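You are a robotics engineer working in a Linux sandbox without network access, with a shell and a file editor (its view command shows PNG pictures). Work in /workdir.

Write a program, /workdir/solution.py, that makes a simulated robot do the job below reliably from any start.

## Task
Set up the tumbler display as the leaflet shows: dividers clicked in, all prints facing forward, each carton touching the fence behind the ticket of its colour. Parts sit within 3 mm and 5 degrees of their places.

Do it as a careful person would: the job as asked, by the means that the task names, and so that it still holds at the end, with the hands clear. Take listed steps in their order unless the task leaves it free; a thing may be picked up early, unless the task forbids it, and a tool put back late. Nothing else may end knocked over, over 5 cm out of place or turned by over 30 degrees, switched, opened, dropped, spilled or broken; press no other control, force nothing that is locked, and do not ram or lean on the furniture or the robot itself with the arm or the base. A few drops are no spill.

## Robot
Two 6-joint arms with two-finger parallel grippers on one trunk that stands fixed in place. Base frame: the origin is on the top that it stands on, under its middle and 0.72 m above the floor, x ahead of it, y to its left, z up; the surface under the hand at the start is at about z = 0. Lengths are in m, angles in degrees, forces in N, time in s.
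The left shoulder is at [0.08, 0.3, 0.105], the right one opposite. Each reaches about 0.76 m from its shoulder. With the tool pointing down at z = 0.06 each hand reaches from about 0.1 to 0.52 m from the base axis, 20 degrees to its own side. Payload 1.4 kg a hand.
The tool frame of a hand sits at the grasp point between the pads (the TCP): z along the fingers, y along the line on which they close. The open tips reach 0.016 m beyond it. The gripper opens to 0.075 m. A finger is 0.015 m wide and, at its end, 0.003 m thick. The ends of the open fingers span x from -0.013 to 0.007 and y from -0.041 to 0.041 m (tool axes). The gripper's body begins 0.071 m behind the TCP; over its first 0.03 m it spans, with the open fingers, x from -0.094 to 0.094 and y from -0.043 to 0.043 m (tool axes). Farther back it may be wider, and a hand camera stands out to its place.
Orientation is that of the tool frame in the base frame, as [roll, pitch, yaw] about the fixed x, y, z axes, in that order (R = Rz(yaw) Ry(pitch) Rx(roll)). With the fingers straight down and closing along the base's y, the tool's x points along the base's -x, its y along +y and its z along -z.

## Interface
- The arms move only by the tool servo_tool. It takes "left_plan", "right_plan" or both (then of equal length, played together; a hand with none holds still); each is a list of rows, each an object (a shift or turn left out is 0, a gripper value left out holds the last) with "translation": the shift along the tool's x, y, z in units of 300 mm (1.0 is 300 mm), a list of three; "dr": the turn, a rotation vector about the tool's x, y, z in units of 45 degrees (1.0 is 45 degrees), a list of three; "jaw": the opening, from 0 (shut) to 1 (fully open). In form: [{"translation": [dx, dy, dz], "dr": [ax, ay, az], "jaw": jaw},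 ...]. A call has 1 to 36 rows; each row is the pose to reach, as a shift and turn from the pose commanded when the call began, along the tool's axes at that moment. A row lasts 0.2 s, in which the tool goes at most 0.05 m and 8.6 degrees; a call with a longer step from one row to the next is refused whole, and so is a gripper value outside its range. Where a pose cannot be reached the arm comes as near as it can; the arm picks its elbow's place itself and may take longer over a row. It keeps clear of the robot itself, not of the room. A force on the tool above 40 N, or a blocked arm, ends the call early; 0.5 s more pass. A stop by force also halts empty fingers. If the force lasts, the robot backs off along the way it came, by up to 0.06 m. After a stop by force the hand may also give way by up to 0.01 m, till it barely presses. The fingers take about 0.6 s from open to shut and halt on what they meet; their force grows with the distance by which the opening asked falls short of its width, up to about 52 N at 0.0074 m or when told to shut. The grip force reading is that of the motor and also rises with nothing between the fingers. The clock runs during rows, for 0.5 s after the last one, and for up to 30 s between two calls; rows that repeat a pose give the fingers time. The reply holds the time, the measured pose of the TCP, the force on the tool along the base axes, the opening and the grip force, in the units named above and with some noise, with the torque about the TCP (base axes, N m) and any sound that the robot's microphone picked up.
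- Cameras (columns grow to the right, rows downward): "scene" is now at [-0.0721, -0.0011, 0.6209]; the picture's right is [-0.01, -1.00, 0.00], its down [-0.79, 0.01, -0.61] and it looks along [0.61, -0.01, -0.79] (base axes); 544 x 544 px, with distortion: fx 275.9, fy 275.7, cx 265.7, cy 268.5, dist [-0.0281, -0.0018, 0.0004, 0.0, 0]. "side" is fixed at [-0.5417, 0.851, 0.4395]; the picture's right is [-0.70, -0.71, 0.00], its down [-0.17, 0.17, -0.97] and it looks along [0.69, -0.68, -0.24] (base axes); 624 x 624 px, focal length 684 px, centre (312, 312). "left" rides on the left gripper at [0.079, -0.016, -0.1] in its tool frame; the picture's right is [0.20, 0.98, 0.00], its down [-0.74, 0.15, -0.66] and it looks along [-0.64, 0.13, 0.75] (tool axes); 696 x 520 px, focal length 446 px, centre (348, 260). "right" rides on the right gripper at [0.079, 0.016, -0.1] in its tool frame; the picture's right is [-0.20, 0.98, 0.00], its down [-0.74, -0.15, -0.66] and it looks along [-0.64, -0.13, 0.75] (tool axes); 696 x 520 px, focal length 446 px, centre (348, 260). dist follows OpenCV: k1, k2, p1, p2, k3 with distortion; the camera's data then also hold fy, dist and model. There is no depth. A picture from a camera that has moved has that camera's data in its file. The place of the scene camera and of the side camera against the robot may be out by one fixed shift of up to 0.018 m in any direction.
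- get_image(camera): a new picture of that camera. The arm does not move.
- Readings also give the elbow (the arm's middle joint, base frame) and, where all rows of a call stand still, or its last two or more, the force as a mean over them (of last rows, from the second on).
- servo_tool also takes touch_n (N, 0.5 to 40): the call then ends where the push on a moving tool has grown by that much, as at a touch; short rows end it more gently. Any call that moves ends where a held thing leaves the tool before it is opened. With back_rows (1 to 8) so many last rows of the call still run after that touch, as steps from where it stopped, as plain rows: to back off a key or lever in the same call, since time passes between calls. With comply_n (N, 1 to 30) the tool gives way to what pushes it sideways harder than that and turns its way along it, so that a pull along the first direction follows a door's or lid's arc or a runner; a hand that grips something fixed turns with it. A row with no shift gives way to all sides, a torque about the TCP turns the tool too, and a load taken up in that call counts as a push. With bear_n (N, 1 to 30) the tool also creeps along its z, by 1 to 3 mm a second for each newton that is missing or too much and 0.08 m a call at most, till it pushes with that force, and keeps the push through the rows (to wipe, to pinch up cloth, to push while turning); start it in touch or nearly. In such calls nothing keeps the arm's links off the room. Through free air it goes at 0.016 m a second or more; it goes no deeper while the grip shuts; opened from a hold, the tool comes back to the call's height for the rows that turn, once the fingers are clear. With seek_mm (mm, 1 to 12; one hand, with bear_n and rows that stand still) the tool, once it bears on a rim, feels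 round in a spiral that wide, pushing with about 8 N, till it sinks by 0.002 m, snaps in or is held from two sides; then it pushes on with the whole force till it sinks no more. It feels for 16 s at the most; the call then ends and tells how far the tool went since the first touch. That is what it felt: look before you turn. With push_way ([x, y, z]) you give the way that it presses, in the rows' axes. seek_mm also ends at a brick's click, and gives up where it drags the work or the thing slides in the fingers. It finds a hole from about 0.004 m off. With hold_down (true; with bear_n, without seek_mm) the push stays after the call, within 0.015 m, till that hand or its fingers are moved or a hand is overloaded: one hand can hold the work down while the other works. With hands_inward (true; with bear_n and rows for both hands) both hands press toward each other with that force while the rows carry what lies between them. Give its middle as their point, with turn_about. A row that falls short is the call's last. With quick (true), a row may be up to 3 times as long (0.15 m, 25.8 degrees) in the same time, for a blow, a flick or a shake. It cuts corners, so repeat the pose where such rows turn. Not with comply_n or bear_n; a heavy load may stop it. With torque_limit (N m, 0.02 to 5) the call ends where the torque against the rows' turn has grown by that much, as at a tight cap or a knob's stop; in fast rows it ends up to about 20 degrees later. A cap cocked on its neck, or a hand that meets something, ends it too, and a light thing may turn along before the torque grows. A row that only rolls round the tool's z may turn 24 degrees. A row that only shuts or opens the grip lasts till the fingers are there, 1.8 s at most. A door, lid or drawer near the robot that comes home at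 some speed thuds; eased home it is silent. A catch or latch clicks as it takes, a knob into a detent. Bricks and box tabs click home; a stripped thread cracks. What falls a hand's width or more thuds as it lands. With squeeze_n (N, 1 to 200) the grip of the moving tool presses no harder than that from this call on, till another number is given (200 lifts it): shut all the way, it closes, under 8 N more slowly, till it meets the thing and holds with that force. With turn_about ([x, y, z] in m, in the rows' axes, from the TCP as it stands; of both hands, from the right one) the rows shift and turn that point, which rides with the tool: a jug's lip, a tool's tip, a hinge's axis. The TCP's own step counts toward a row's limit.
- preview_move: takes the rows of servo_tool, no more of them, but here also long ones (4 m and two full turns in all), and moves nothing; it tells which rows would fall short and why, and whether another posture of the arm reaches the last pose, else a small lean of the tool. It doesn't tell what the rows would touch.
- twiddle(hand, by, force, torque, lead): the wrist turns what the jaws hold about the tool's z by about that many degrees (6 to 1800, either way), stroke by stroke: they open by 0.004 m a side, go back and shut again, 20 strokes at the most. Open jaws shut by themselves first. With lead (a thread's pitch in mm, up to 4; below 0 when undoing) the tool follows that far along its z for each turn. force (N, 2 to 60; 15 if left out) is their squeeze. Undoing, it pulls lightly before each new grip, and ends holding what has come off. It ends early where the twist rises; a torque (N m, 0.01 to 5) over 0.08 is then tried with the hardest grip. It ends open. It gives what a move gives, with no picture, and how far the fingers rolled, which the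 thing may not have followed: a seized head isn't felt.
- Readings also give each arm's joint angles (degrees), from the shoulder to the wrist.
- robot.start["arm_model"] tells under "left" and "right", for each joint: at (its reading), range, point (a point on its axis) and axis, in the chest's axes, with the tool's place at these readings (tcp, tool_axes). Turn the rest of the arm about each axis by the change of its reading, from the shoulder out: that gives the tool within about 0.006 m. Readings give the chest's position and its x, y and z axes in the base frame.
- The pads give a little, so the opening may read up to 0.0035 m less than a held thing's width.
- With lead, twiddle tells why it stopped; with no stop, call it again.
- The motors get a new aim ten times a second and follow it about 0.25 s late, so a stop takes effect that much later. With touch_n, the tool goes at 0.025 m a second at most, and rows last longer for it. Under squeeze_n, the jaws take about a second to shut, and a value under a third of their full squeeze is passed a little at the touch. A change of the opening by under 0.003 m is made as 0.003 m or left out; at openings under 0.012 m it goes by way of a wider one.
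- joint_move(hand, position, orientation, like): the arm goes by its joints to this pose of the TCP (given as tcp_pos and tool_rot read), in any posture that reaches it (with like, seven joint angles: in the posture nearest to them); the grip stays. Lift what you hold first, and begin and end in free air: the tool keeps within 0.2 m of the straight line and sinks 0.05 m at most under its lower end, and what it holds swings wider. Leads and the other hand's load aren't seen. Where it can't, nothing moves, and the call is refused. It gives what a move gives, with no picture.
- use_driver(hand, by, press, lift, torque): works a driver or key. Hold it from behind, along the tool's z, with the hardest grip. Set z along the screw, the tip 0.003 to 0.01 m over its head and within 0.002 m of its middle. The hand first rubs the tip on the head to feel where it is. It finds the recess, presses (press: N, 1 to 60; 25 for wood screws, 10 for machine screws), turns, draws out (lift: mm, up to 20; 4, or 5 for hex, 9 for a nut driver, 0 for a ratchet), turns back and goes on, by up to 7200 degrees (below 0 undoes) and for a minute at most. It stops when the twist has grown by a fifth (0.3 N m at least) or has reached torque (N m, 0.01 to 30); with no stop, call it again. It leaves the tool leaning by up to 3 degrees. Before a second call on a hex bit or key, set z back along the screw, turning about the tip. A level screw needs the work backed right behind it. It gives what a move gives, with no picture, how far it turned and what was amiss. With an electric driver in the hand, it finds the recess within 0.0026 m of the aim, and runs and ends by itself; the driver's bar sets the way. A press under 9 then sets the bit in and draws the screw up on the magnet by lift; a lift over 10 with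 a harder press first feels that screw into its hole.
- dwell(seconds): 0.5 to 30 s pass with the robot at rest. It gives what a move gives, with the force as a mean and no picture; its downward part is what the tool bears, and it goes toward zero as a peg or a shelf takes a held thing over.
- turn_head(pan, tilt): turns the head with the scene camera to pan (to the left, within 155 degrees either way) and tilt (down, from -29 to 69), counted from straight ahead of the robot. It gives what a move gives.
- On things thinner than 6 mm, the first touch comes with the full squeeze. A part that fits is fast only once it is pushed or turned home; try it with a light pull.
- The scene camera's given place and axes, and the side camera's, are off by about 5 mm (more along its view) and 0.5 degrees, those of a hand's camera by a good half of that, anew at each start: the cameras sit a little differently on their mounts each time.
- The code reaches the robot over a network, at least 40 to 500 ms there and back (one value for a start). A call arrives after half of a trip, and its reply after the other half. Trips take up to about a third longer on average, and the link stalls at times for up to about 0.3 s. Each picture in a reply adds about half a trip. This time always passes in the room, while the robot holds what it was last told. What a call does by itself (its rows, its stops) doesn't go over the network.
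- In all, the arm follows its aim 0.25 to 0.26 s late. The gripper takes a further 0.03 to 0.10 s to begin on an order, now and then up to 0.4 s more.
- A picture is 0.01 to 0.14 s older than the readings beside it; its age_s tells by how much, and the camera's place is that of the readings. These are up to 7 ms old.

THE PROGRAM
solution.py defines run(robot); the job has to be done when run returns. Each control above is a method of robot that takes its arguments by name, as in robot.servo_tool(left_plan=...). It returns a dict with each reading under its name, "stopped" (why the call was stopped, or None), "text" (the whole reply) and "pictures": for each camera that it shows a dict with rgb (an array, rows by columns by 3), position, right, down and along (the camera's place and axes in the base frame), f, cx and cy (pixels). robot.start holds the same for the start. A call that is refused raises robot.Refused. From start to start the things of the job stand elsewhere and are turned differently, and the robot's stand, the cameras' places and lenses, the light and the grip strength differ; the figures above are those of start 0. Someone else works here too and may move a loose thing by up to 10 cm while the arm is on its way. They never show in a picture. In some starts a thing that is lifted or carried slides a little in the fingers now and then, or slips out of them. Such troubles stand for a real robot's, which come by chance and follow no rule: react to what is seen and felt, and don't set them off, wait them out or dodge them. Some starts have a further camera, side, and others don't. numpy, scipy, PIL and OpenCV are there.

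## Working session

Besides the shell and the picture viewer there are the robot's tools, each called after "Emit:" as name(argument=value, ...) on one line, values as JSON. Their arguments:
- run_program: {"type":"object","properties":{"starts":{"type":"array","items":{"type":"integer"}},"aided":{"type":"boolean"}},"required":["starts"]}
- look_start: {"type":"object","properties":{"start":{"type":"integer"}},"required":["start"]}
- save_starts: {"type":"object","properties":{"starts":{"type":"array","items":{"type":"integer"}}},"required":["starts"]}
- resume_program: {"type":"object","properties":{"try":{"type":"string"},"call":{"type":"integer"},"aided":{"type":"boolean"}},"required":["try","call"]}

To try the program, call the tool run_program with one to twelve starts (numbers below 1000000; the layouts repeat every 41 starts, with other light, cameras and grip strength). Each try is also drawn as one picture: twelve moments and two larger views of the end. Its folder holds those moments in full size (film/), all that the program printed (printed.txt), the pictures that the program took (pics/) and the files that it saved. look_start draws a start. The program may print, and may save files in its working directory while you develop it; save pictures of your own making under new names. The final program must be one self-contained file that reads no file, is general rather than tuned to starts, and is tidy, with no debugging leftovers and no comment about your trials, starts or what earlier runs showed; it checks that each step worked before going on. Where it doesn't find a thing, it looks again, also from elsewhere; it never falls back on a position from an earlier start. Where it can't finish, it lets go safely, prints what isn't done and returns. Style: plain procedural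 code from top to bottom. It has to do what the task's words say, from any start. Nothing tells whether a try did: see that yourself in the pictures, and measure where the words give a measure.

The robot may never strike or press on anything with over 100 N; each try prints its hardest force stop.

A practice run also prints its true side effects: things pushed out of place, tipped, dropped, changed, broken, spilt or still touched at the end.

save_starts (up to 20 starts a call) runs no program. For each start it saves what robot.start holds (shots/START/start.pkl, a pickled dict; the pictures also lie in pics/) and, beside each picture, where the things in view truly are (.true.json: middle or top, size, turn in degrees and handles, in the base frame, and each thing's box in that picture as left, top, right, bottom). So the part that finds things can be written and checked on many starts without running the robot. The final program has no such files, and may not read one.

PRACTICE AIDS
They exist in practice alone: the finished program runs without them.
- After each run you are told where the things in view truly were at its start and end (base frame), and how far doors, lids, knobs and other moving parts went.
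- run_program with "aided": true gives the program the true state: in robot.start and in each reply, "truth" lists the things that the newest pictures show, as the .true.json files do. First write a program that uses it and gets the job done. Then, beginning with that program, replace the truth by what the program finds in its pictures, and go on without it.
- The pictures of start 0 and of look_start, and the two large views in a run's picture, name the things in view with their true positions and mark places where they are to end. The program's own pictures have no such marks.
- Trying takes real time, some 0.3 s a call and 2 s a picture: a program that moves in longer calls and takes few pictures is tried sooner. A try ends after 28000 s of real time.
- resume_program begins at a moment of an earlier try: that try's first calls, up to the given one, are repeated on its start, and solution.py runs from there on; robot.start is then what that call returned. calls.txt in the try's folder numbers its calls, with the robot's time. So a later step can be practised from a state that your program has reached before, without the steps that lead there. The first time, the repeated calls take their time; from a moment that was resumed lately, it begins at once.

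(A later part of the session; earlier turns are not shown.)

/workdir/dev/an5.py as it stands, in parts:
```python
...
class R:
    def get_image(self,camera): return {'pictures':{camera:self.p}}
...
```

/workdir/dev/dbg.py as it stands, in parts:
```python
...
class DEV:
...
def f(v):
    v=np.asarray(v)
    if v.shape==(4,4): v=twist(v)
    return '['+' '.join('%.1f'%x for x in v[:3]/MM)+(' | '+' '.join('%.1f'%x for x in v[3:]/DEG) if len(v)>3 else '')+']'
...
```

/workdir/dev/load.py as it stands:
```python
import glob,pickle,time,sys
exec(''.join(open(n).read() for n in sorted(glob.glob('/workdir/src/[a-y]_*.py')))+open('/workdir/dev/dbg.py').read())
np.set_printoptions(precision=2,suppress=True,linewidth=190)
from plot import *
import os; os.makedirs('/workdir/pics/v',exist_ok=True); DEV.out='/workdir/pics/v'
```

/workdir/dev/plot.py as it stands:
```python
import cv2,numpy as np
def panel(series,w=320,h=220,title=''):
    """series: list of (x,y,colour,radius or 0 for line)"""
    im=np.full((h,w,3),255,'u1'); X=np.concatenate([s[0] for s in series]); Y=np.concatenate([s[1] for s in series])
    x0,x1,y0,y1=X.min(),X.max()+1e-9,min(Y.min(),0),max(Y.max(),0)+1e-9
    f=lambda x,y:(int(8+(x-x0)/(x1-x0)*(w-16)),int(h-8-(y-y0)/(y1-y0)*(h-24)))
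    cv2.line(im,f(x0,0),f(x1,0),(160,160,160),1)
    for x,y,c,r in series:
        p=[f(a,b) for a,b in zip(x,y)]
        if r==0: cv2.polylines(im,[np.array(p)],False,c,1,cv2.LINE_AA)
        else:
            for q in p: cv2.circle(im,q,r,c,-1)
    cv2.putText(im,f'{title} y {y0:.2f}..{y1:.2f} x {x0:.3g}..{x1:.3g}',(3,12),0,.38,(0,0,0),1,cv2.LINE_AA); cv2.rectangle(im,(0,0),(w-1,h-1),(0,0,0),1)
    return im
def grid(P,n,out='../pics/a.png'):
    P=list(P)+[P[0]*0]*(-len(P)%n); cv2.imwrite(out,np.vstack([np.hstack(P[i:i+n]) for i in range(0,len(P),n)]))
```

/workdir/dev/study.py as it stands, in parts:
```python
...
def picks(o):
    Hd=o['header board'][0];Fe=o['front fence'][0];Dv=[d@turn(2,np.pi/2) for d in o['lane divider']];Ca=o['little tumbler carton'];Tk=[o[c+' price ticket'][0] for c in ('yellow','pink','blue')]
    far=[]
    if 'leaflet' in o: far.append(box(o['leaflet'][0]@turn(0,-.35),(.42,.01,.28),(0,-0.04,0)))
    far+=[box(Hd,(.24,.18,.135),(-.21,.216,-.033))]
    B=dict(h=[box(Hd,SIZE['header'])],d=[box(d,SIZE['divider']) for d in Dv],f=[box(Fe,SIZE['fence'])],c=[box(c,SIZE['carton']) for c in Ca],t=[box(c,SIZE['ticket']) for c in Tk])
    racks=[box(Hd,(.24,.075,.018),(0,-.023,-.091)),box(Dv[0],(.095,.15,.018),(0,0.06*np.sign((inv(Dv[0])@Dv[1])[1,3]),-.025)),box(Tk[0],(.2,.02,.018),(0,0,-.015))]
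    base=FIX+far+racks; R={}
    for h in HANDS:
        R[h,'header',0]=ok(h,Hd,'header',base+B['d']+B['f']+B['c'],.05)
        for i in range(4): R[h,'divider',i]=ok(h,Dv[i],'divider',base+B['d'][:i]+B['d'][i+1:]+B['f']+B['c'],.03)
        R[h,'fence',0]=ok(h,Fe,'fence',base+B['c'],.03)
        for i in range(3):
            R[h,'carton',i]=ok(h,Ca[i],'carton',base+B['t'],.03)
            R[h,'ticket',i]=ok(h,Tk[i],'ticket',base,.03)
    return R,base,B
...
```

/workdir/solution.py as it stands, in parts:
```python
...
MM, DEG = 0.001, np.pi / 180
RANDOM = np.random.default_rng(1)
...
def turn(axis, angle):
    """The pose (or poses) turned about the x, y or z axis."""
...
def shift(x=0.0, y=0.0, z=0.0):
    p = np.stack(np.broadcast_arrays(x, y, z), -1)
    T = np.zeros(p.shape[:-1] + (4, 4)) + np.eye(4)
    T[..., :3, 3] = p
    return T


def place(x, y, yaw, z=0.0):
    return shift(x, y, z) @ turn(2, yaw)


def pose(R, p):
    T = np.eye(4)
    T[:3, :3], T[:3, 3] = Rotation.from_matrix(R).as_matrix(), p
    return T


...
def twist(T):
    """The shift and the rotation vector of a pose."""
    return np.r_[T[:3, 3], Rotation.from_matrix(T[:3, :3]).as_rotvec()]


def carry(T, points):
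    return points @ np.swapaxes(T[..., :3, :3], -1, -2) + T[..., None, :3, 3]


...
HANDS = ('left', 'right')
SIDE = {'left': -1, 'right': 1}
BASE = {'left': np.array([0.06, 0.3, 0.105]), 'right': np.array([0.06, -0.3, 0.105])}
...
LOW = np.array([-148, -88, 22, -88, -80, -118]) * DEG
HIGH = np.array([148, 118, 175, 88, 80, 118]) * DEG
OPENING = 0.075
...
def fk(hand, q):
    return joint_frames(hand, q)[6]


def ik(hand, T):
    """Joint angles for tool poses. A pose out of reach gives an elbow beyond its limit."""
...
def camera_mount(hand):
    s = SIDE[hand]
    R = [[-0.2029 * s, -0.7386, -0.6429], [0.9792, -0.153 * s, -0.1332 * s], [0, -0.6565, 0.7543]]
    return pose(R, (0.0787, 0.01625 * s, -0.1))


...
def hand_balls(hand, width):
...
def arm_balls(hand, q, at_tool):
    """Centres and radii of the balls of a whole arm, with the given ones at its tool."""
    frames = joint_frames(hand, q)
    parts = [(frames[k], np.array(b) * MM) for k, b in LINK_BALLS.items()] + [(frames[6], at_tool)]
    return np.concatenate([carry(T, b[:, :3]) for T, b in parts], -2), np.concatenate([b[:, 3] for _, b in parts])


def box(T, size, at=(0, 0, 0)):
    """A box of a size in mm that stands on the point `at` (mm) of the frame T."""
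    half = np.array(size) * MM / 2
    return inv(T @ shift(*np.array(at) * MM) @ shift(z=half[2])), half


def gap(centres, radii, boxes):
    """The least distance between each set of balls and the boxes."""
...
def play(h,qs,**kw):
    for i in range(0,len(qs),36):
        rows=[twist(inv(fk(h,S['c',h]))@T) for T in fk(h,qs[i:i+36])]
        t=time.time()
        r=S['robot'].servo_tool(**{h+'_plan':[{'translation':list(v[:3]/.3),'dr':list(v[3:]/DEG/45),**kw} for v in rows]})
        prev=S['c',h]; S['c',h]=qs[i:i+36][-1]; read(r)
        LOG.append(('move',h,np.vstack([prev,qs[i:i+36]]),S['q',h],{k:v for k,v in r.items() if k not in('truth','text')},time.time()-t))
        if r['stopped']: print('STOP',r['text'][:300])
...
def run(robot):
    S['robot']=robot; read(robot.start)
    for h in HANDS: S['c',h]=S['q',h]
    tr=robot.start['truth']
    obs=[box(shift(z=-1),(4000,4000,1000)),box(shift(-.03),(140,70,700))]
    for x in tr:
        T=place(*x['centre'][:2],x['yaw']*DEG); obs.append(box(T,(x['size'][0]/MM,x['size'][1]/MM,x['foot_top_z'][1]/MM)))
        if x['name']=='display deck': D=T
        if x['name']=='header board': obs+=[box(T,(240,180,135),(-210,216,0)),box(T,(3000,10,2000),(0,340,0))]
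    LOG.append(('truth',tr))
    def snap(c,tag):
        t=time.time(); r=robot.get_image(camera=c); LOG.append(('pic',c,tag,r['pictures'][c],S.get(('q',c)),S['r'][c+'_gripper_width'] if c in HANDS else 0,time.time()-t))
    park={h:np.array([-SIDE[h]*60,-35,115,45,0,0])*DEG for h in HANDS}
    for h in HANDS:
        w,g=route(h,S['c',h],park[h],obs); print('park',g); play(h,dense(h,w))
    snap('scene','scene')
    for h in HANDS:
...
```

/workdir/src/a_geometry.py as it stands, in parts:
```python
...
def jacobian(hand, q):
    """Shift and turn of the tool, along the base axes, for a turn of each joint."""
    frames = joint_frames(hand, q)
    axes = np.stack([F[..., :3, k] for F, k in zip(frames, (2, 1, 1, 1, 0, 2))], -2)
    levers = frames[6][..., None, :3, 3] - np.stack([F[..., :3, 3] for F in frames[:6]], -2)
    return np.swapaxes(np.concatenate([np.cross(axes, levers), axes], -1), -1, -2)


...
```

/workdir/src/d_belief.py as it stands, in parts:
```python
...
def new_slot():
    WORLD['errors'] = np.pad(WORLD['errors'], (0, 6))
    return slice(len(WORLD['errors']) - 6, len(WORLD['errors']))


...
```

View /workdir/pics/a.png

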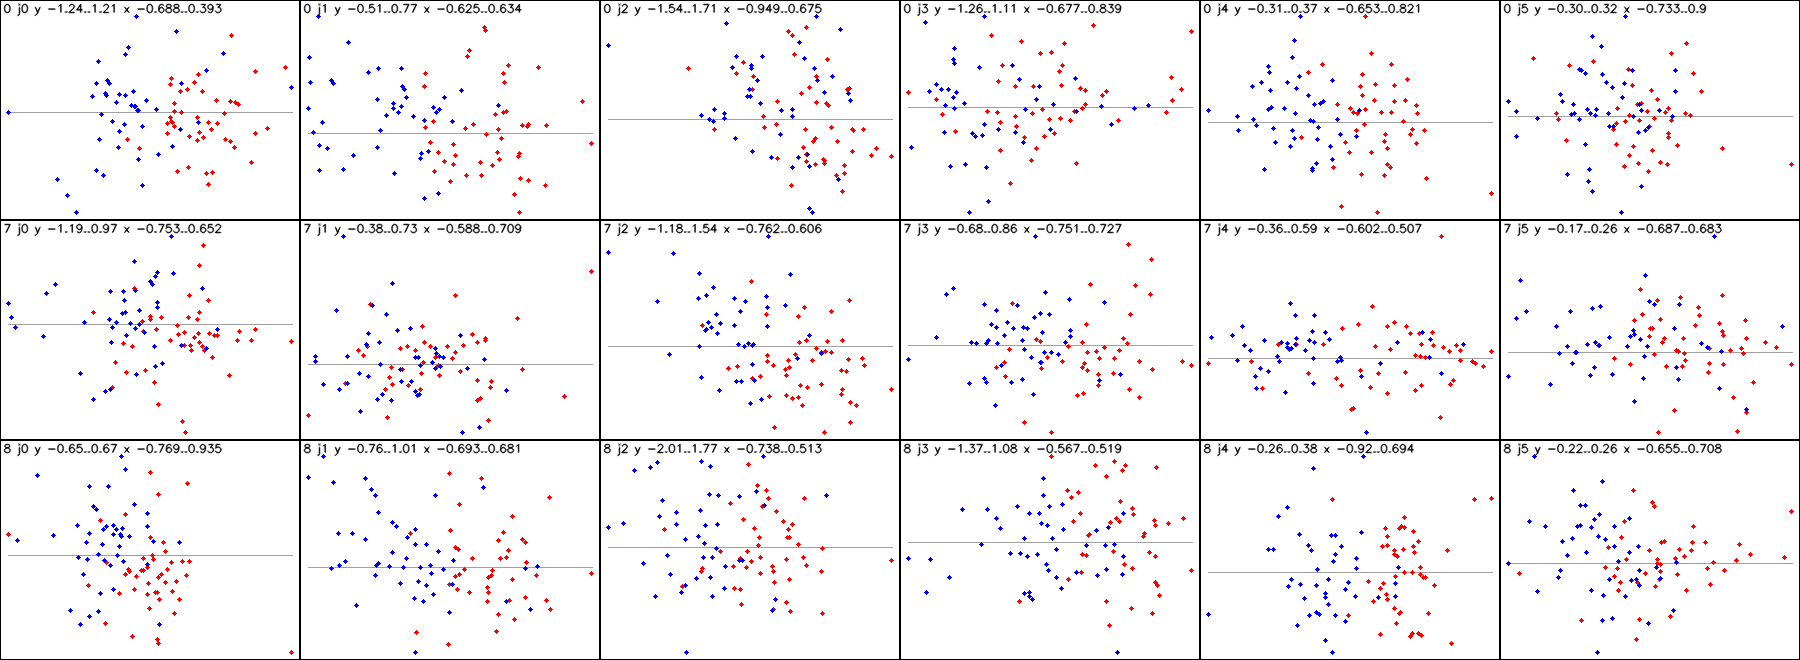

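```bash
cd /workdir/src
cat > e_motion.py <<'EOF'
# ---------------------------------------------------------------- moving an arm

ROOM = [box(shift(z=-1), (4000, 4000, 1000)), box(shift(-0.03), (140, 80, 700))]


class Trouble(Exception):
    """A step did not work."""


def read(reply):
    for hand, arm in ARMS.items():
        R = Rotation.from_euler('xyz', reply[hand + '_tool_rot'], degrees=True).as_matrix()
        arm['q'] = ik(hand, pose(R, reply[hand + '_tcp_pos']))
        arm['width'] = reply[hand + '_gripper_width']
        arm['force'] = np.array(reply[hand + '_contact_force'])


def send(hand, aims, opening=None, **options):
    """Gives the motors these angles, a row each. Tells why the arm stopped early, if it did."""
    arm = ARMS[hand]
    for first in range(0, len(aims), 36):
        part = aims[first:first + 36]
        steps = [twist(inv(fk(hand, arm['aim'])) @ T) for T in fk(hand, part)]
        rows = [{'translation': list(v[:3] / 0.3), 'dr': list(v[3:] / (45 * DEG))} for v in steps]
        if opening is not None:
            rows[0]['jaw'] = float(np.clip(opening / OPENING, 0, 1))
        reply = WORLD['robot'].servo_tool(**{hand + '_plan': rows}, **options)
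        DEV.sent(hand, part, opening, options, reply)  #D
        read(reply)
        arm['aim'], arm['heard'] = part[-1], reply['text']
        if reply['stopped']:
            arm['aim'] = arm['q']
            return reply['stopped']
    return None


def in_rows(hand, way, step=0.042, angle=7.5):
    """Angles along a way through joint space, so close that the tool moves by at most this step between them."""
    rows = []
    for a, b in zip(way[:-1], way[1:]):
        T = fk(hand, np.linspace(a, b, 11))
        v = np.array([twist(D) for D in inv(T[:-1]) @ T[1:]])
        n = 10 * max(norm(v[:, :3], axis=1).max() / step, norm(v[:, 3:], axis=1).max() / (angle * DEG))
        rows += list(np.linspace(a, b, int(n) + 2)[1:])
    return np.array(rows)

EOF
cat >> ../dev/dbg.py <<'EOF'
def _sent(hand,part,opening,options,reply):
    DEV.log.append(('move',hand,np.vstack([ARMS[hand]['aim'],part]),ARMS[hand]['q'],opening,options,{k:v for k,v in reply.items() if k!='truth'}))
    if reply.get('truth'): DEV.truth=reply['truth']
DEV.sent=_sent
EOF
cat > ../dev/build.py <<'EOF'
import glob,sys,re
src=''.join(open(n).read()+'\n' for n in sorted(glob.glob('/workdir/src/[a-y]_*.py')))
args=sys.argv[1:]
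if args==['final']:
    src+=open('/workdir/src/z_run.py').read()
    src=''.join(l for l in src.splitlines(True) if not l.rstrip().endswith('#D'))
else:
    src+=open('/workdir/dev/dbg.py').read()+''.join(open(a).read() for a in args)
open('/workdir/solution.py','w').write(src)
compile(src,'solution.py','exec')
EOF
cat > ../dev/ex6.py <<'EOF'
def route0(h,a,b,obs):
    hb=hand_balls(h,.075); best=np.linspace(a,b,4)
    t=np.linspace(0,1,8)[1:,None]
    for it,sg in enumerate((0,30,30,20,12,8)):
        W=np.repeat(best[None],120 if sg else 1,0); n=RANDOM.normal(size=W[1:,1:3].shape)*.6+RANDOM.normal(size=W[1:,1:2].shape)*.8
        W[1:,1:3]=np.clip(W[1:,1:3]+n*sg*DEG*[.5,.8,.8,1,.6,.6],LOW+.1,HIGH-.1)
        Q=(W[:,:-1,None]*(1-t)+W[:,1:,None]*t).reshape(len(W),-1,6)
        g=clear0(h,Q,obs); c=norm(np.diff(W,axis=1),axis=-1).sum(1)+(np.maximum(0,.045-g)**2).sum(1)*1500
        i=c.argmin(); best=W[i]
        if g[i].min()>.04: break
    return best,g[i].min()
def clear0(h,Q,obs):
    P,r=arm_balls(h,Q,hand_balls(h,.075))
    return np.minimum(gap(P,r,obs),(norm((P[...,12:,:]-BASE[h])*[1,1,.4],axis=-1)-r[12:]-.09).min(-1))
def run(robot):
    WORLD['robot']=robot
    for h in HANDS:
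        ARMS[h]=dict(bias=np.zeros(6),slot=new_slot()); WORLD['errors'][ARMS[h]['slot'],ARMS[h]['slot']]=np.diag(JOINT_ERRORS**2)
    read(robot.start)
    for h in HANDS:
        ARMS[h]['aim']=ARMS[h]['seen']=ARMS[h]['q']
    tr=robot.start['truth']; obs=list(ROOM); P={}
    for x in tr:
        T=place(*x['centre'][:2],x['yaw']*DEG); obs.append(box(T,(x['size'][0]/MM,x['size'][1]/MM,x['foot_top_z'][1]/MM))); P[x['name']]=T
        if x['name']=='header board': obs+=[box(T,(240,180,135),(-210,216,0)),box(T,(3000,10,2000),(0,340,0))]
    LOG=DEV.log; LOG.append(('truth',tr))
    def snap(c,tag):
        r=robot.get_image(camera=c); LOG.append(('pic',c,tag,r['pictures'][c],ARMS[c]['width'] if c in HANDS else 0))
    def go(h,q,**k):
        w,gg=route0(h,ARMS[h]['aim'],q,obs)
        if gg<.02: print('skip',gg); return False
        send(h,in_rows(h,w),**k)
        if np.abs(ARMS[h]['aim']-ARMS[h]['q']).max()>2*DEG: print('SHORT',ARMS[h]['heard']); ARMS[h]['aim']=ARMS[h]['q']
        return True
    park={h:np.array([-SIDE[h]*60,-35,115,45,0,0])*DEG for h in HANDS}
    for h in HANDS: go(h,park[h]); snap(h,'park')
    snap('scene','scene')
    for h,name,off in (('left','display deck',(0,0,.02)),('left','front fence',(0,-.128,.03)),('left','front fence',(.06,.02,.04)),('right','display deck',(0,0,.02)),('right','front fence',(.08,.02,.03)),('right','yellow price ticket',(0,0,.02)),('right','little tumbler carton',(0,0,.08))):
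        if h=='right' and name=='display deck': go('left',park['left'])
        Q=RANDOM.uniform(LOW+.15,HIGH-.15,(300000,6)); Q[:,0]=SIDE[h]*RANDOM.uniform(-.7,1.6,len(Q))
        C=fk(h,Q)@camera_mount(h); p=carry(inv(C),carry(P[name],np.array([off])))[:,0]; ok=(p[:,2]>.15)&(p[:,2]<.28)&(np.abs(p[:,0]/p[:,2])<.25)&(np.abs(p[:,1]/p[:,2]+.25)<.2)&(C[:,2,3]>.4*p[:,2])
        Q=Q[ok]; Q=Q[clear0(h,Q,obs)>.03]; print(h,name,len(Q))
        for k,q in enumerate(Q[:3 if name=='display deck' else 6]):
            if go(h,q): snap(h,name+str(off))
    h='right'
    q0=ik(h,place(.17,-.14,1.0,.10)@turn(1,np.pi-.35)); print(q0/DEG,clear0(h,q0,obs)); go(h,q0,opening=0)
    LOG.append(('mark','hold'))
    for k in range(8): send(h,q0[None])
    LOG.append(('mark','small'))
    q=q0
    for k in range(60):
        q=q0+(q-q0)*.8+RANDOM.normal(size=6)*DEG*(.3,1.0,.6)[k%3]; send(h,in_rows(h,[ARMS[h]['aim'],q],.004,1))
    LOG.append(('mark','press'))
    for tilt,roll in ((.35,0),(0,1.2)):
        T=place(.17,-.14,1.0,.10)@turn(1,np.pi-tilt)@turn(2,roll)
        send(h,in_rows(h,[ARMS[h]['aim'],ik(h,T)]))
        for z in (-.07,-.085,-.095,-.105,-.115,-.125,-.135):
            send(h,in_rows(h,[ARMS[h]['aim'],ik(h,shift(z=z)@T)],.005)); print(z,f(fk(h,ARMS[h]['q'])),ARMS[h]['force'])
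        q1=ARMS[h]['aim']
        for k in range(14):
            send(h,in_rows(h,[ARMS[h]['aim'],q1+RANDOM.normal(size=6)*DEG*[1,1,1,2,2,4]],.005)); send(h,np.array([ARMS[h]['aim']]*3))
        send(h,in_rows(h,[ARMS[h]['aim'],ik(h,T)],.01))
    go(h,park[h])
    LOG.append(('mark','preview'))
    h='left'
    Q=RANDOM.uniform(LOW+.05,HIGH-.05,(200000,6)); Q[:,0]=RANDOM.uniform(-1.8,.4,len(Q))
    Pb,r=arm_balls(h,Q,hand_balls(h,.075)); d=(norm((Pb[:,12:]-BASE[h])*[1,1,.4],axis=-1)-r[12:]).min(-1); gm=gap(Pb,r,ROOM[1:]); gt=gap(Pb,r,ROOM[:1]); z=fk(h,Q)[:,2,3]
    Q=np.vstack([Q[(d>.03)&(d<.13)&(gm>.05)&(gt>0)&(z<.25)][:130],Q[(d>.15)&(gm>-.04)&(gm<.06)&(gt>0)&(z<.3)][:60]])
    for q in Q:
        mid=np.array([q[0]*.6,-20*DEG,100*DEG,60*DEG,q[4],q[5]])
        way=np.vstack([np.linspace(ARMS[h]['aim'],mid,5)[1:],np.linspace(mid,q,5)[1:]])
        rows=[twist(inv(fk(h,ARMS[h]['aim']))@T) for T in fk(h,way)]
        try: r=robot.preview_move(left_plan=[{'translation':list(v[:3]/.3),'dr':list(v[3:]/DEG/45)} for v in rows]); LOG.append(('preview',way,r))
        except robot.Refused as e: print('ref',e)
    pickle.dump(LOG,open('log.pkl','wb'))
EOF
cd ../dev; python3 build.py ex6.py
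```

```text
(no output)
```

Emit:
run_program(starts=[0], aided=true)

```text
start 0: the program crashed; ended at 210 s after 80 calls; force stops 0; side effects: none; picture: runs/010_start0/film.png
truly, at the start (base frame, m): display deck middle [0.279, 0.031, 0.019], turned -168.0 degrees; front fence middle [0.438, 0.3, 0.023], turned -90.0 degrees; header board middle [0.484, 0.3, 0.1], turned -90.0 degrees; little tumbler carton middle [0.463, -0.308, 0.063], turned 82.0 degrees; yellow price ticket middle [0.27, -0.28, 0.024], turned -90.0 degrees; little tumbler carton middle [0.423, -0.399, 0.063], turned -14.0 degrees; pink price ticket middle [0.27, -0.342, 0.024], turned -90.0 degrees; little tumbler carton middle [0.424, -0.199, 0.063], turned -18.0 degrees; blue price ticket middle [0.27, -0.218, 0.024], turned -90.0 degrees; lane divider middle [0.31, 0.33, 0.034], turned -90.0 degrees; lane divider middle [0.31, 0.29, 0.034], turned -90.0 degrees; lane divider middle [0.31, 0.25, 0.034], turned -90.0 degrees; lane divider middle [0.31, 0.21, 0.034], turned -90.0 degrees; leaflet middle [0.696, -0.102, 0.133], turned -87.0 degrees
truly, at the end (base frame, m): display deck middle [0.302, -0.015, 0.019], turned -168.0 degrees; front fence middle [0.438, 0.3, 0.023], turned -90.0 degrees; header board middle [0.484, 0.3, 0.1], turned -90.0 degrees; little tumbler carton middle [0.463, -0.308, 0.063], turned 82.0 degrees; yellow price ticket middle [0.27, -0.28, 0.024], turned -90.0 degrees; little tumbler carton middle [0.423, -0.399, 0.063], turned -14.0 degrees; pink price ticket middle [0.27, -0.342, 0.024], turned -90.0 degrees; little tumbler carton middle [0.424, -0.199, 0.063], turned -18.0 degrees; blue price ticket middle [0.27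, -0.218, 0.024], turned -90.0 degrees; lane divider middle [0.31, 0.33, 0.034], turned -90.0 degrees; lane divider middle [0.31, 0.29, 0.034], turned -90.0 degrees; lane divider middle [0.31, 0.25, 0.034], turned -90.0 degrees; lane divider middle [0.31, 0.21, 0.034], turned -90.0 degrees; leaflet middle [0.696, -0.102, 0.133], turned -87.0 degrees
left display deck 85
left front fence 40
left front fence 82
right display deck 72
right front fence 28
right yellow price ticket 30
right little tumbler carton 164
[ 55.33513461 -26.81301824 130.54096597  56.22933471  -0.67218506
  -1.84186083] -0.032093670205086036
skip -0.032093670205086036
Traceback (most recent call last):
  File "solution.py", line 619, in run
    for k in range(8): send(h,q0[None])
                       ~~~~^^^^^^^^^^^^
  File "solution.py", line 524, in send
    reply = WORLD['robot'].servo_tool(**{hand + '_plan': rows}, **options)
Refused: row 1 steps farther than a row can; nothing moved
```

```bash
cd /workdir/dev; sed -i 's/place(.17,-.14,1.0,.10)/place(.16,-.60,-1.25,.10)/g; s/^def run(robot):/def run(robot):\n    try: run2(robot)\n    finally: pickle.dump(DEV.log,open("log.pkl","wb"))\ndef run2(robot):/' ex6.py; python3 build.py ex6.py
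```

```text
(no output)
```

Emit:
run_program(starts=[0], aided=true)

```text
start 0: the program ran to its end; ended at 440 s after 413 calls; force stops 5, the hardest at 44 N; side effects: none; picture: runs/011_start0/film.png
truly, at the start (base frame, m): display deck middle [0.279, 0.031, 0.019], turned -168.0 degrees; front fence middle [0.438, 0.3, 0.023], turned -90.0 degrees; header board middle [0.484, 0.3, 0.1], turned -90.0 degrees; little tumbler carton middle [0.463, -0.308, 0.063], turned 82.0 degrees; yellow price ticket middle [0.27, -0.28, 0.024], turned -90.0 degrees; little tumbler carton middle [0.423, -0.399, 0.063], turned -14.0 degrees; pink price ticket middle [0.27, -0.342, 0.024], turned -90.0 degrees; little tumbler carton middle [0.424, -0.199, 0.063], turned -18.0 degrees; blue price ticket middle [0.27, -0.218, 0.024], turned -90.0 degrees; lane divider middle [0.31, 0.33, 0.034], turned -90.0 degrees; lane divider middle [0.31, 0.29, 0.034], turned -90.0 degrees; lane divider middle [0.31, 0.25, 0.034], turned -90.0 degrees; lane divider middle [0.31, 0.21, 0.034], turned -90.0 degrees; leaflet middle [0.696, -0.102, 0.133], turned -87.0 degrees
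truly, at the end (base frame, m): display deck middle [0.279, 0.031, 0.019], turned -168.0 degrees; front fence middle [0.438, 0.3, 0.023], turned -90.0 degrees; header board middle [0.484, 0.3, 0.1], turned -90.0 degrees; little tumbler carton middle [0.463, -0.308, 0.063], turned 82.0 degrees; yellow price ticket middle [0.27, -0.28, 0.024], turned -90.0 degrees; little tumbler carton middle [0.423, -0.399, 0.063], turned -14.0 degrees; pink price ticket middle [0.27, -0.342, 0.024], turned -90.0 degrees; little tumbler carton middle [0.424, -0.199, 0.063], turned -18.0 degrees; blue price ticket middle [0.27, -0.218, 0.024], turned -90.0 degrees; lane divider middle [0.31, 0.33, 0.034], turned -90.0 degrees; lane divider middle [0.31, 0.29, 0.034], turned -90.0 degrees; lane divider middle [0.31, 0.25, 0.034], turned -90.0 degrees; lane divider middle [0.31, 0.21, 0.034], turned -90.0 degrees
left display deck 85
left front fence 40
left front fence 82
right display deck 72
right front fence 28
right yellow price ticket 30
right little tumbler carton 164
[-7.15622360e+01  9.85689561e-01  1.09195404e+02  4.97653932e+01
  1.97126570e-02  5.40030737e-02] 0.08432399749755859
-0.07 [160.7 -600.3 31.8 | 95.1 132.2 -17.3] [ 0.3 -1.   1.3]
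-0.085 [161.0 -600.0 21.5 | 94.9 132.2 -17.3] [-0.1 -0.9  6. ]
-0.095 [160.5 -600.2 21.0 | 95.1 132.2 -17.3] [-1.2  0.9 13.3]
-0.105 [160.5 -599.9 20.5 | 94.8 131.8 -17.7] [-1.4  3.6 19.7]
-0.115 [159.8 -599.6 18.7 | 94.7 131.7 -17.8] [-2.4  7.4 27.5]
-0.125 [160.6 -598.6 16.7 | 94.6 131.7 -17.9] [-2.5  8.5 33.2]
-0.135 [157.9 -594.6 21.4 | 95.1 132.2 -17.3] [0.  0.7 3. ]
-0.07 [159.9 -602.7 26.1 | 168.7 60.9 -0.3] [-0.6 -1.3  0.9]
-0.085 [160.0 -603.0 18.7 | 168.6 60.9 -0.3] [-0.6 -1.7  6.8]
-0.095 [160.2 -603.0 18.2 | 168.5 61.0 0.1] [-1.6 -1.8 13.9]
-0.105 [160.2 -602.8 17.5 | 168.2 61.1 0.6] [-1.8 -1.  18.7]
-0.115 [160.1 -602.6 17.0 | 167.9 61.0 0.6] [-1.8  0.  24.1]
-0.125 [159.6 -601.6 15.1 | 168.1 61.0 1.0] [-4.2  1.4 29.1]
-0.135 [158.8 -599.8 12.0 | 168.4 61.1 1.8] [-5.1  2.4 32.8]
SHORT time: 409.9
left_tcp_pos: [0.1963, 0.5342, 0.2498]
left_tool_rot: [179.9, 55.3, -120.4]
left_contact_force: [-0.1, 0.2, -0.5]
left_moment: [0.0, -0.01, -0.05]
left_gripper_width: 0.0751
left_gripper_force: 0.0
left_joint angles: [-59.8, -35.2, 0.0, 115.1, 44.8, 90.0, -0.1]
left_elbow: [-0.006, 0.1862, 0.3211]
right_tcp_pos: [0.1972, -0.5375, 0.2397]
right_tool_rot: [-177.7, 56.4, 121.0]
right_contact_force: [-0.1, -0.6, 1.6]
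right_moment: [0.01, -0.03, -0.05]
right_gripper_width: 0.0
right_gripper_force: 0.0
right_joint angles: [-58.4, -36.4, 0.0, 118.8, 41.1, 92.7, 0.3]
right_elbow: [-0.0111, -0.184, 0.318]
right joints allow a turn about the tool's z of: [120.0, -120.0]
chest position: [0.0001, -0.0001, 0.1049]
chest axes: [[1.0, 0.0, 0.0], [0.0, 1.0, 0.0], [0.0, 0.0, 1.0]]
head pan, tilt: [-0.7, 52.4]
stops so far: 5, the hardest at 44 N
```

```bash
cd /workdir/dev; cat > an8.py <<'EOF'
exec(open('load.py').read())
import re,collections
L=pickle.load(open(f'../runs/011_start0/log.pkl','rb')); h='right'
sec={};cur=None
for x in L:
    if x[0]=='mark': cur=x[1]; sec[cur]=[]
    elif cur: sec[cur].append(x)
def qm(x):
    r=x[6]; return ik(h,pose(Rotation.from_euler('xyz',r[h+'_tool_rot'],degrees=True).as_matrix(),r[h+'_tcp_pos']))
for x in sec['hold']: print((x[2][-1]-qm(x))/DEG,x[6]['right_tcp_pos'])
E=np.array([x[2][-1]-qm(x) for x in sec['small']])/DEG; D=np.array([x[2][-1]-x[2][0] for x in sec['small']])/DEG
for j in range(6):
    best=None
    for d in np.arange(.02,.6,.02):
      for wd in (.5,1,2):
        s=np.zeros(len(D)); c=0
        for i in range(len(D)): c=np.clip(c+D[i,j]/d/wd,-1,1); s[i]=c
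        n=E[:,j]-d*s; A=np.c_[n[:-1],np.ones(len(n)-1)]; co=np.linalg.lstsq(A,n[1:],rcond=None)[0]; r=(n[1:]-A@co).std()
        if best is None or r<best[0]: best=(r,d,wd,*co,n.std())
    print(j,'std',E[:,j].std().round(2),'diffstd',np.diff(E[:,j]).std().round(2),np.array(best))
Jq=jacobian(h,qm(sec['small'][0])); print('cart std',(E*DEG@Jq.T)[:,:3].std(0)/MM,np.diff(E*DEG@Jq.T,axis=0)[:,:3].std(0)/MM)
P=[]; X=sec['press']; ok=[]; bad=False
for x in X:
    if x[6]['stopped']: print(x[6]['stopped'],'|',x[6]['text'].split('\n')[-4:])
X=[x for x in X if not x[6]['stopped']]
e=np.array([x[2][-1]-qm(x) for x in X])/DEG; tau=np.array([jacobian(h,qm(x)).T@np.r_[x[6][h+'_contact_force'],x[6][h+'_moment']] for x in X]); first=np.arange(len(e))<7
for j in range(6): P.append(panel([(e[m,j],tau[m,j],c,2) for m,c in((first,(0,0,255)),(~first,(255,0,0)))],title=f'j{j}',w=400,h=300))
grid(P,3)
C=collections.Counter(re.sub(r'[\d.]+','N',x[2]['text']) for x in sec['preview'] if x[0]=='preview')
for k,v in C.most_common(8): print(v,k[:600])
print(sec['preview'][0][2].keys())
EOF
python3 an8.py
```

```text
[-0.19  0.43 -0.21  0.02  0.11 -0.25] [0.1612, -0.5987, 0.1012]
[-0.18  0.46 -0.23  0.02  0.11 -0.24] [0.1611, -0.5986, 0.1012]
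[-0.18  0.46 -0.23  0.02  0.11 -0.24] [0.1611, -0.5986, 0.1012]
[-0.18  0.46 -0.23  0.02  0.07 -0.34] [0.1611, -0.5986, 0.1012]
[-0.18  0.46 -0.26  0.04  0.07 -0.34] [0.1611, -0.5986, 0.1011]
[-0.18  0.46 -0.26  0.04  0.07 -0.34] [0.1611, -0.5986, 0.1011]
[-0.17  0.47 -0.26  0.04  0.08 -0.32] [0.161, -0.5986, 0.1011]
[-0.17  0.47 -0.26  0.04  0.08 -0.32] [0.161, -0.5986, 0.1011]
0 std 0.16 diffstd 0.19 [ 0.11  0.12  2.    0.17 -0.07  0.11]
1 std 0.23 diffstd 0.31 [ 0.12  0.28  1.    0.31 -0.02  0.13]
2 std 0.19 diffstd 0.26 [ 0.14  0.14  0.5   0.   -0.07  0.14]
3 std 0.21 diffstd 0.31 [ 0.16  0.16  0.5   0.2  -0.03  0.16]
4 std 0.21 diffstd 0.27 [0.13 0.18 1.   0.21 0.04 0.13]
5 std 0.17 diffstd 0.21 [ 0.12  0.16  2.    0.25 -0.03  0.12]
cart std [1.   1.18 1.49] [1.22 1.58 2.09]
stopped in row 3 (right hand): the force on the tool passed its limit at 40 N (the readings are from after the stop); the commanded pose is now the measured one | ['chest axes: [[1.0, 0.0, 0.0], [0.0, 1.0, 0.0], [0.0, 0.0, 1.0]]', 'head pan, tilt: [-0.7, 52.4]', 'stops so far: 1, the hardest at 40 N', 'stopped in row 3 (right hand): the force on the tool passed its limit at 40 N (the readings are from after the stop); the commanded pose is now the measured one']
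stopped in row 4 (right hand): the force on the tool passed its limit at 42 N (the readings are from after the stop); the commanded pose is now the measured one | ['chest axes: [[1.0, 0.0, 0.0], [0.0, 1.0, 0.0], [0.0, 0.0, 1.0]]', 'head pan, tilt: [-0.7, 52.4]', 'stops so far: 2, the hardest at 42 N', 'stopped in row 4 (right hand): the force on the tool passed its limit at 42 N (the readings are from after the stop); the commanded pose is now the measured one']
stopped in row 1 (right hand): the force on the tool passed its limit at 44 N (the readings are from after the stop); the commanded pose is now the measured one | ['chest axes: [[1.0, 0.0, 0.0], [0.0, 1.0, 0.0], [0.0, 0.0, 1.0]]', 'head pan, tilt: [-0.7, 52.4]', 'stops so far: 3, the hardest at 44 N', 'stopped in row 1 (right hand): the force on the tool passed its limit at 44 N (the readings are from after the stop); the commanded pose is now the measured one']
stopped in row 7 (right hand): the force on the tool passed its limit at 41 N (the readings are from after the stop); the commanded pose is now the measured one | ['chest axes: [[1.0, 0.0001, 0.0], [-0.0001, 1.0, 0.0], [0.0, 0.0, 1.0]]', 'head pan, tilt: [-0.7, 52.4]', 'stops so far: 4, the hardest at 44 N', 'stopped in row 7 (right hand): the force on the tool passed its limit at 41 N (the readings are from after the stop); the commanded pose is now the measured one']
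stopped in row 13 (right hand): the force on the tool passed its limit at 40 N (the readings are from after the stop); the commanded pose is now the measured one | ['chest axes: [[1.0, 0.0, 0.0], [0.0, 1.0, 0.0], [0.0, 0.0, 1.0]]', 'head pan, tilt: [-0.7, 52.4]', 'stops so far: 5, the hardest at 44 N', 'stopped in row 13 (right hand): the force on the tool passed its limit at 40 N (the readings are from after the stop); the commanded pose is now the measured one']
130 every row is in reach
10 left hand would fall short: row N (row N: joint N at its end (N is at the shoulder); short by N m and N degrees; another posture of the arm reaches the last pose)
6 left hand would fall short: row N (row N: the arm would meet the robot's body; short by N m and N degrees; no clear posture reaches the last pose from here; it does with the tool turned by [N, N, -N] degrees about the base axes)
5 left hand would fall short: row N (row N: the arm would meet the robot's body; short by N m and N degrees; no clear posture reaches the last pose from here; it does with the tool turned by [N, N, N] degrees about the base axes)
5 left hand would fall short: row N (row N: the arm would meet the robot's body; short by N m and N degrees; no clear posture reaches the last pose from here)
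4 left hand would fall short: row N (row N: the arm would meet the other arm; short by N m and N degrees; no clear posture reaches the last pose from here)
4 left hand would fall short: row N, N (row N: the arm would meet the other arm; short by N m and N degrees; no clear posture reaches the last pose from here)
3 left hand would fall short: row N (row N: the arm would meet the robot's body; short by N m and N degrees; no clear posture reaches the last pose from here; it does with the tool turned by [-N, N, -N] degrees about the base axes)
dict_keys(['stopped', 'text', 'every row is in reach', 'truth', 'pictures'])
```

View /workdir/pics/a.png

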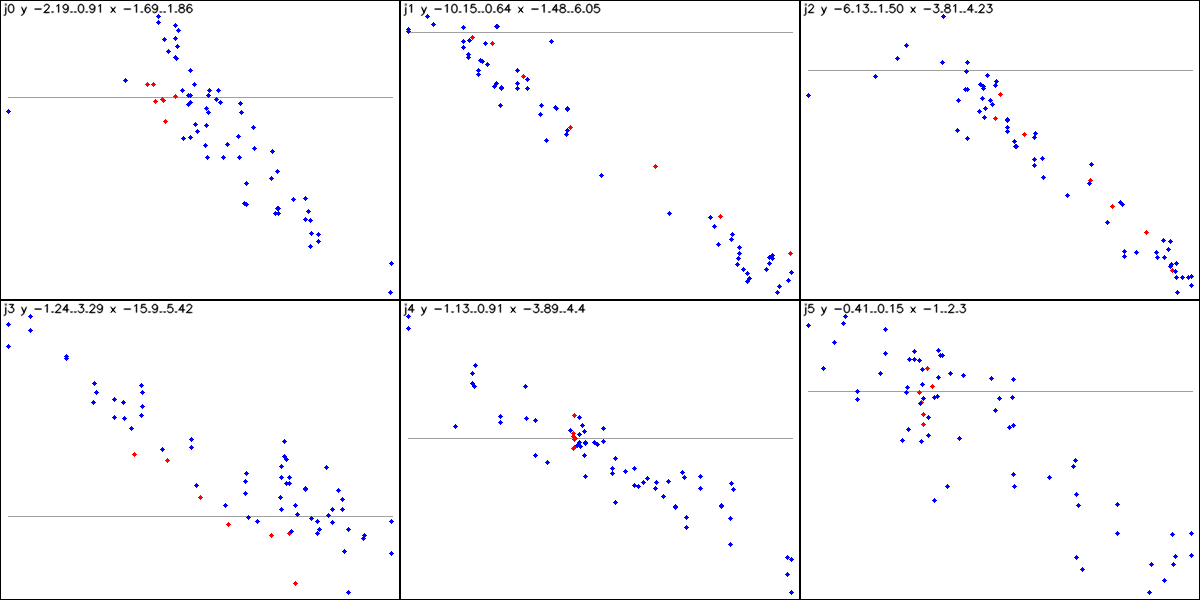

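```bash
cd /workdir/dev; cat > an9.py <<'EOF'
exec(open('load.py').read())
import re,collections
L=pickle.load(open(f'../runs/011_start0/log.pkl','rb')); h='left'
X=[x for x in L if x[0]=='preview']
rows=[]
for _,way,r in X:
    t=r['text']; q=way[-1]; P,rad=arm_balls(h,q,hand_balls(h,.075))
    m=re.search(r'row ([\d, ]+) \(row (\d+): ([^;]*); short by ([\d.]+) m and ([\d.]+)',t)
    d=np.hypot(*(P[9:,:2]-BASE[h][:2]).T); base=(np.hypot(d,np.maximum(P[9:,2]-.105,0))-rad[9:]); up=(norm(P[12:,None]-P[None,:3],axis=-1)-rad[12:,None]-rad[:3]).min()
    mast=np.hypot(P[:,0]+.0+.11*P[:,2],P[:,1])-rad
    rows.append((base.min(),up,mast.min(),P[mast.argmin()],m.groups() if m else None,q/DEG))
for key in (0,2):
    S=sorted([r for r in rows if (r[2]>.1 if key==0 else r[0]>.14)],key=lambda r:r[key])
    print('---')
    for i,r in enumerate(S):
        if r[4] or (key==0 and i<14) or (key==2 and i<22): print(i,g(np.array(r[:3])/MM,0),g(r[3]/MM,0) if key else '',r[4] and (r[4][0],r[4][2][-22:],*r[4][3:]),g(r[5],0))
EOF
python3 an9.py
```

```text
---
0 [26 44 106]  ('7, 8', " meet the robot's body", '0.028', '3.0') [-67 -61 172 22 42 9]
1 [30 38 238]  ('8', " meet the robot's body", '0.032', '6.0') [13 -12 149 53 -75 -31]
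2 [36 5 257]  ('8', " meet the robot's body", '0.064', '284.0') [-18 4 140 84 -4 74]
3 [37 36 236]  ('8', " meet the robot's body", '0.049', '2.0') [8 -62 160 33 26 -4]
4 [38 10 150]  ('8', " meet the robot's body", '0.051', '9.0') [-20 -42 151 78 40 -21]
5 [38 -38 176]  ('7, 8', " meet the robot's body", '0.009', '3.0') [-21 17 143 82 36 14]
6 [41 20 103]  ('7, 8', '(1 is at the shoulder)', '0.048', '271.0') [-97 -58 147 41 43 7]
7 [42 16 147]  ('8', " meet the robot's body", '0.081', '22.0') [-57 -10 158 72 48 -23]
8 [42 -17 151]  ('8', " meet the robot's body", '0.059', '19.0') [-64 -15 156 84 56 2]
9 [48 45 183]  ('8', " meet the robot's body", '0.021', '3.0') [-85 -69 149 58 -49 -42]
10 [49 30 260]  None [-9 -72 155 28 -57 19]
11 [50 27 212]  ('8', " meet the robot's body", '0.038', '7.0') [15 -27 162 65 -57 67]
12 [51 39 236]  ('8', " meet the robot's body", '0.009', '1.0') [-40 -59 142 56 -64 -33]
13 [52 30 263]  None [-15 -74 164 10 -72 35]
14 [55 19 217]  ('8', " meet the robot's body", '0.012', '5.0') [-44 -17 154 82 -56 44]
15 [56 33 259]  ('8', " meet the robot's body", '0.012', '1.0') [-32 -78 145 66 -16 45]
18 [59 50 133]  ('8', " meet the robot's body", '0.019', '2.0') [-50 -59 149 66 11 -80]
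20 [60 33 109]  ('8', " meet the robot's body", '0.041', '7.0') [-102 -44 145 72 19 -107]
21 [61 35 224]  ('8', " meet the robot's body", '0.005', '1.0') [-38 -24 167 48 -69 75]
32 [70 -23 124]  ('8', " meet the robot's body", '0.015', '5.0') [-28 1 146 69 77 22]
33 [70 -32 170]  ('8', " meet the robot's body", '0.033', '10.0') [-35 -12 134 82 41 37]
35 [72 46 111]  ('8', " meet the robot's body", '0.009', '1.0') [-57 -52 162 49 44 -43]
36 [74 -14 129]  ('8', " meet the robot's body", '0.004', '1.0') [-84 -42 136 77 -31 10]
38 [74 60 140]  ('6', '(1 is at the shoulder)', '0.048', '259.0') [-97 -58 150 61 -18 77]
42 [80 49 103]  ('6', '(1 is at the shoulder)', '0.058', '310.0') [-102 -41 155 62 -68 95]
43 [80 38 183]  ('8', " meet the robot's body", '0.007', '2.0') [-57 -17 142 84 -63 -95]
45 [81 37 257]  ('7, 8', '(1 is at the shoulder)', '0.042', '181.0') [-10 -1 132 81 12 109]
47 [82 -33 268]  ('8', " meet the robot's body", '0.025', '10.0') [-7 9 136 80 -53 -13]
55 [89 51 118]  ('8', " meet the robot's body", '0.009', '1.0') [-45 -49 163 38 24 -79]
70 [100 85 127]  ('5', '(1 is at the shoulder)', '0.049', '251.0') [-86 -81 148 51 19 70]
85 [112 53 162]  ('5', '(1 is at the shoulder)', '0.066', '231.0') [-40 11 129 84 46 101]
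105 [128 82 136]  ('4', '(1 is at the shoulder)', '0.105', '207.0') [-65 -69 154 35 25 110]
139 [399 228 103]  ('4, 7', '(1 is at the shoulder)', '0.107', '218.0') [-78 44 94 -77 18 90]
141 [410 241 123]  ('8', 'uld meet the other arm', '0.054', '9.0') [-75 34 100 -40 43 -20]
143 [425 254 103]  ('4, 8', '(1 is at the shoulder)', '0.119', '229.0') [-75 54 88 -62 61 67]
147 [511 299 113]  ('7', 'uld meet the other arm', '0.083', '276.0') [-72 58 43 -40 66 -18]
148 [516 279 120]  ('8', 'uld meet the other arm', '0.06', '7.0') [-73 45 48 15 36 -73]
149 [527 281 104]  ('4', '(1 is at the shoulder)', '0.109', '222.0') [-74 65 39 18 31 83]
151 [544 293 101]  ('8', 'uld meet the other arm', '0.042', '3.0') [-73 77 31 -4 35 -75]
---
0 [280 181 10] [7 -9 47] ('8', " meet the robot's body", '0.056', '12.0') [-78 31 94 74 25 -94]
1 [220 144 19] [-14 -20 234] ('4', '(1 is at the shoulder)', '0.121', '222.0') [-74 -4 101 83 76 88]
2 [342 208 26] [51 -37 115] ('4, 6, 8', '(1 is at the shoulder)', '0.103', '218.0') [-92 38 118 -65 -32 107]
3 [532 309 27] [64 28 185] ('4, 7, 8', '(1 is at the shoulder)', '0.127', '234.0') [-89 72 30 -22 70 47]
4 [275 197 31] [36 -1 247] None [-92 2 122 10 -30 63]
5 [165 124 31] [36 23 98] ('6, 8', '(1 is at the shoulder)', '0.055', '235.0') [-91 1 129 55 -1 68]
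6 [234 151 32] [22 -23 164] None [-75 -2 148 -59 53 -103]
7 [256 167 33] [28 -24 186] None [-73 19 95 74 -1 -66]
8 [284 183 35] [34 -30 121] ('8', " meet the robot's body", '0.02', '2.0') [-91 2 124 23 -10 -98]
9 [161 98 37] [26 -16 111] None [-65 -11 166 -58 51 -10]
10 [224 150 39] [20 16 278] None [-84 -25 113 47 3 -36]
11 [403 243 42] [42 -11 362] ('7, 8', 'uld meet the other arm', '0.011', '1.0') [-93 32 68 38 5 -26]
12 [446 239 42] [71 42 220] ('8', 'uld meet the other arm', '0.051', '3.0') [-88 64 40 39 -59 7]
13 [458 260 44] [60 19 291] ('8', 'uld meet the other arm', '0.08', '7.0') [-90 48 84 -26 -45 -107]
14 [282 179 45] [24 -31 133] ('4', '(1 is at the shoulder)', '0.119', '221.0') [-69 26 89 81 70 88]
15 [357 182 45] [19 -48 247] ('7, 8', 'uld meet the other arm', '0.009', '1.0') [-83 27 72 41 49 -24]
16 [286 174 46] [39 -19 235] ('6', '(1 is at the shoulder)', '0.042', '248.0') [-89 11 84 80 -9 71]
17 [511 279 46] [66 1 277] ('7, 8', 'uld meet the other arm', '0.081', '8.0') [-89 57 58 -9 34 10]
18 [282 183 47] [55 -7 216] ('7', '(1 is at the shoulder)', '0.072', '302.0') [-86 8 117 40 -64 93]
19 [539 288 51] [73 54 241] ('4, 7, 8', '(1 is at the shoulder)', '0.123', '225.0') [-87 59 28 26 50 76]
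20 [214 155 52] [41 -20 271] None [-71 -18 124 49 8 -112]
21 [357 190 52] [0 -72 139] ('7, 8', 'uld meet the other arm', '0.045', '10.0') [-82 43 106 -79 59 -94]
22 [385 227 52] [61 5 281] ('7, 8', 'uld meet the other arm', '0.055', '5.0') [-90 29 103 -11 -9 -100]
23 [449 219 54] [72 60 251] ('6, 7, 8', 'uld meet the other arm', '0.024', '2.0') [-87 56 63 39 70 -72]
24 [357 238 58] [65 -37 315] ('8', 'uld meet the other arm', '0.045', '4.0') [-89 15 99 11 -60 -9]
26 [416 235 69] [65 -37 418] ('8', 'uld meet the other arm', '0.024', '2.0') [-89 16 74 51 -58 -78]
27 [477 282 75] [78 49 334] ('6, 7, 8', 'uld meet the other arm', '0.076', '250.0') [-86 42 69 -43 66 8]
29 [210 136 82] [89 18 214] ('7', '(1 is at the shoulder)', '0.049', '269.0') [-79 10 116 70 -51 68]
33 [516 276 86] [117 46 213] ('8', 'uld meet the other arm', '0.139', '8.0') [-77 66 43 33 52 -95]
38 [544 293 101] [141 35 166] ('8', 'uld meet the other arm', '0.042', '3.0') [-73 77 31 -4 35 -75]
39 [399 228 103] [114 40 301] ('4, 7', '(1 is at the shoulder)', '0.107', '218.0') [-78 44 94 -77 18 90]
40 [425 254 103] [118 74 261] ('4, 8', '(1 is at the shoulder)', '0.119', '229.0') [-75 54 88 -62 61 67]
42 [527 281 104] [133 52 217] ('4', '(1 is at the shoulder)', '0.109', '222.0') [-74 65 39 18 31 83]
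49 [511 299 113] [135 68 245] ('7', 'uld meet the other arm', '0.083', '276.0') [-72 58 43 -40 66 -18]
53 [516 279 120] [118 103 293] ('8', 'uld meet the other arm', '0.06', '7.0') [-73 45 48 15 36 -73]
56 [410 241 123] [118 77 334] ('8', 'uld meet the other arm', '0.054', '9.0') [-75 34 100 -40 43 -20]
```

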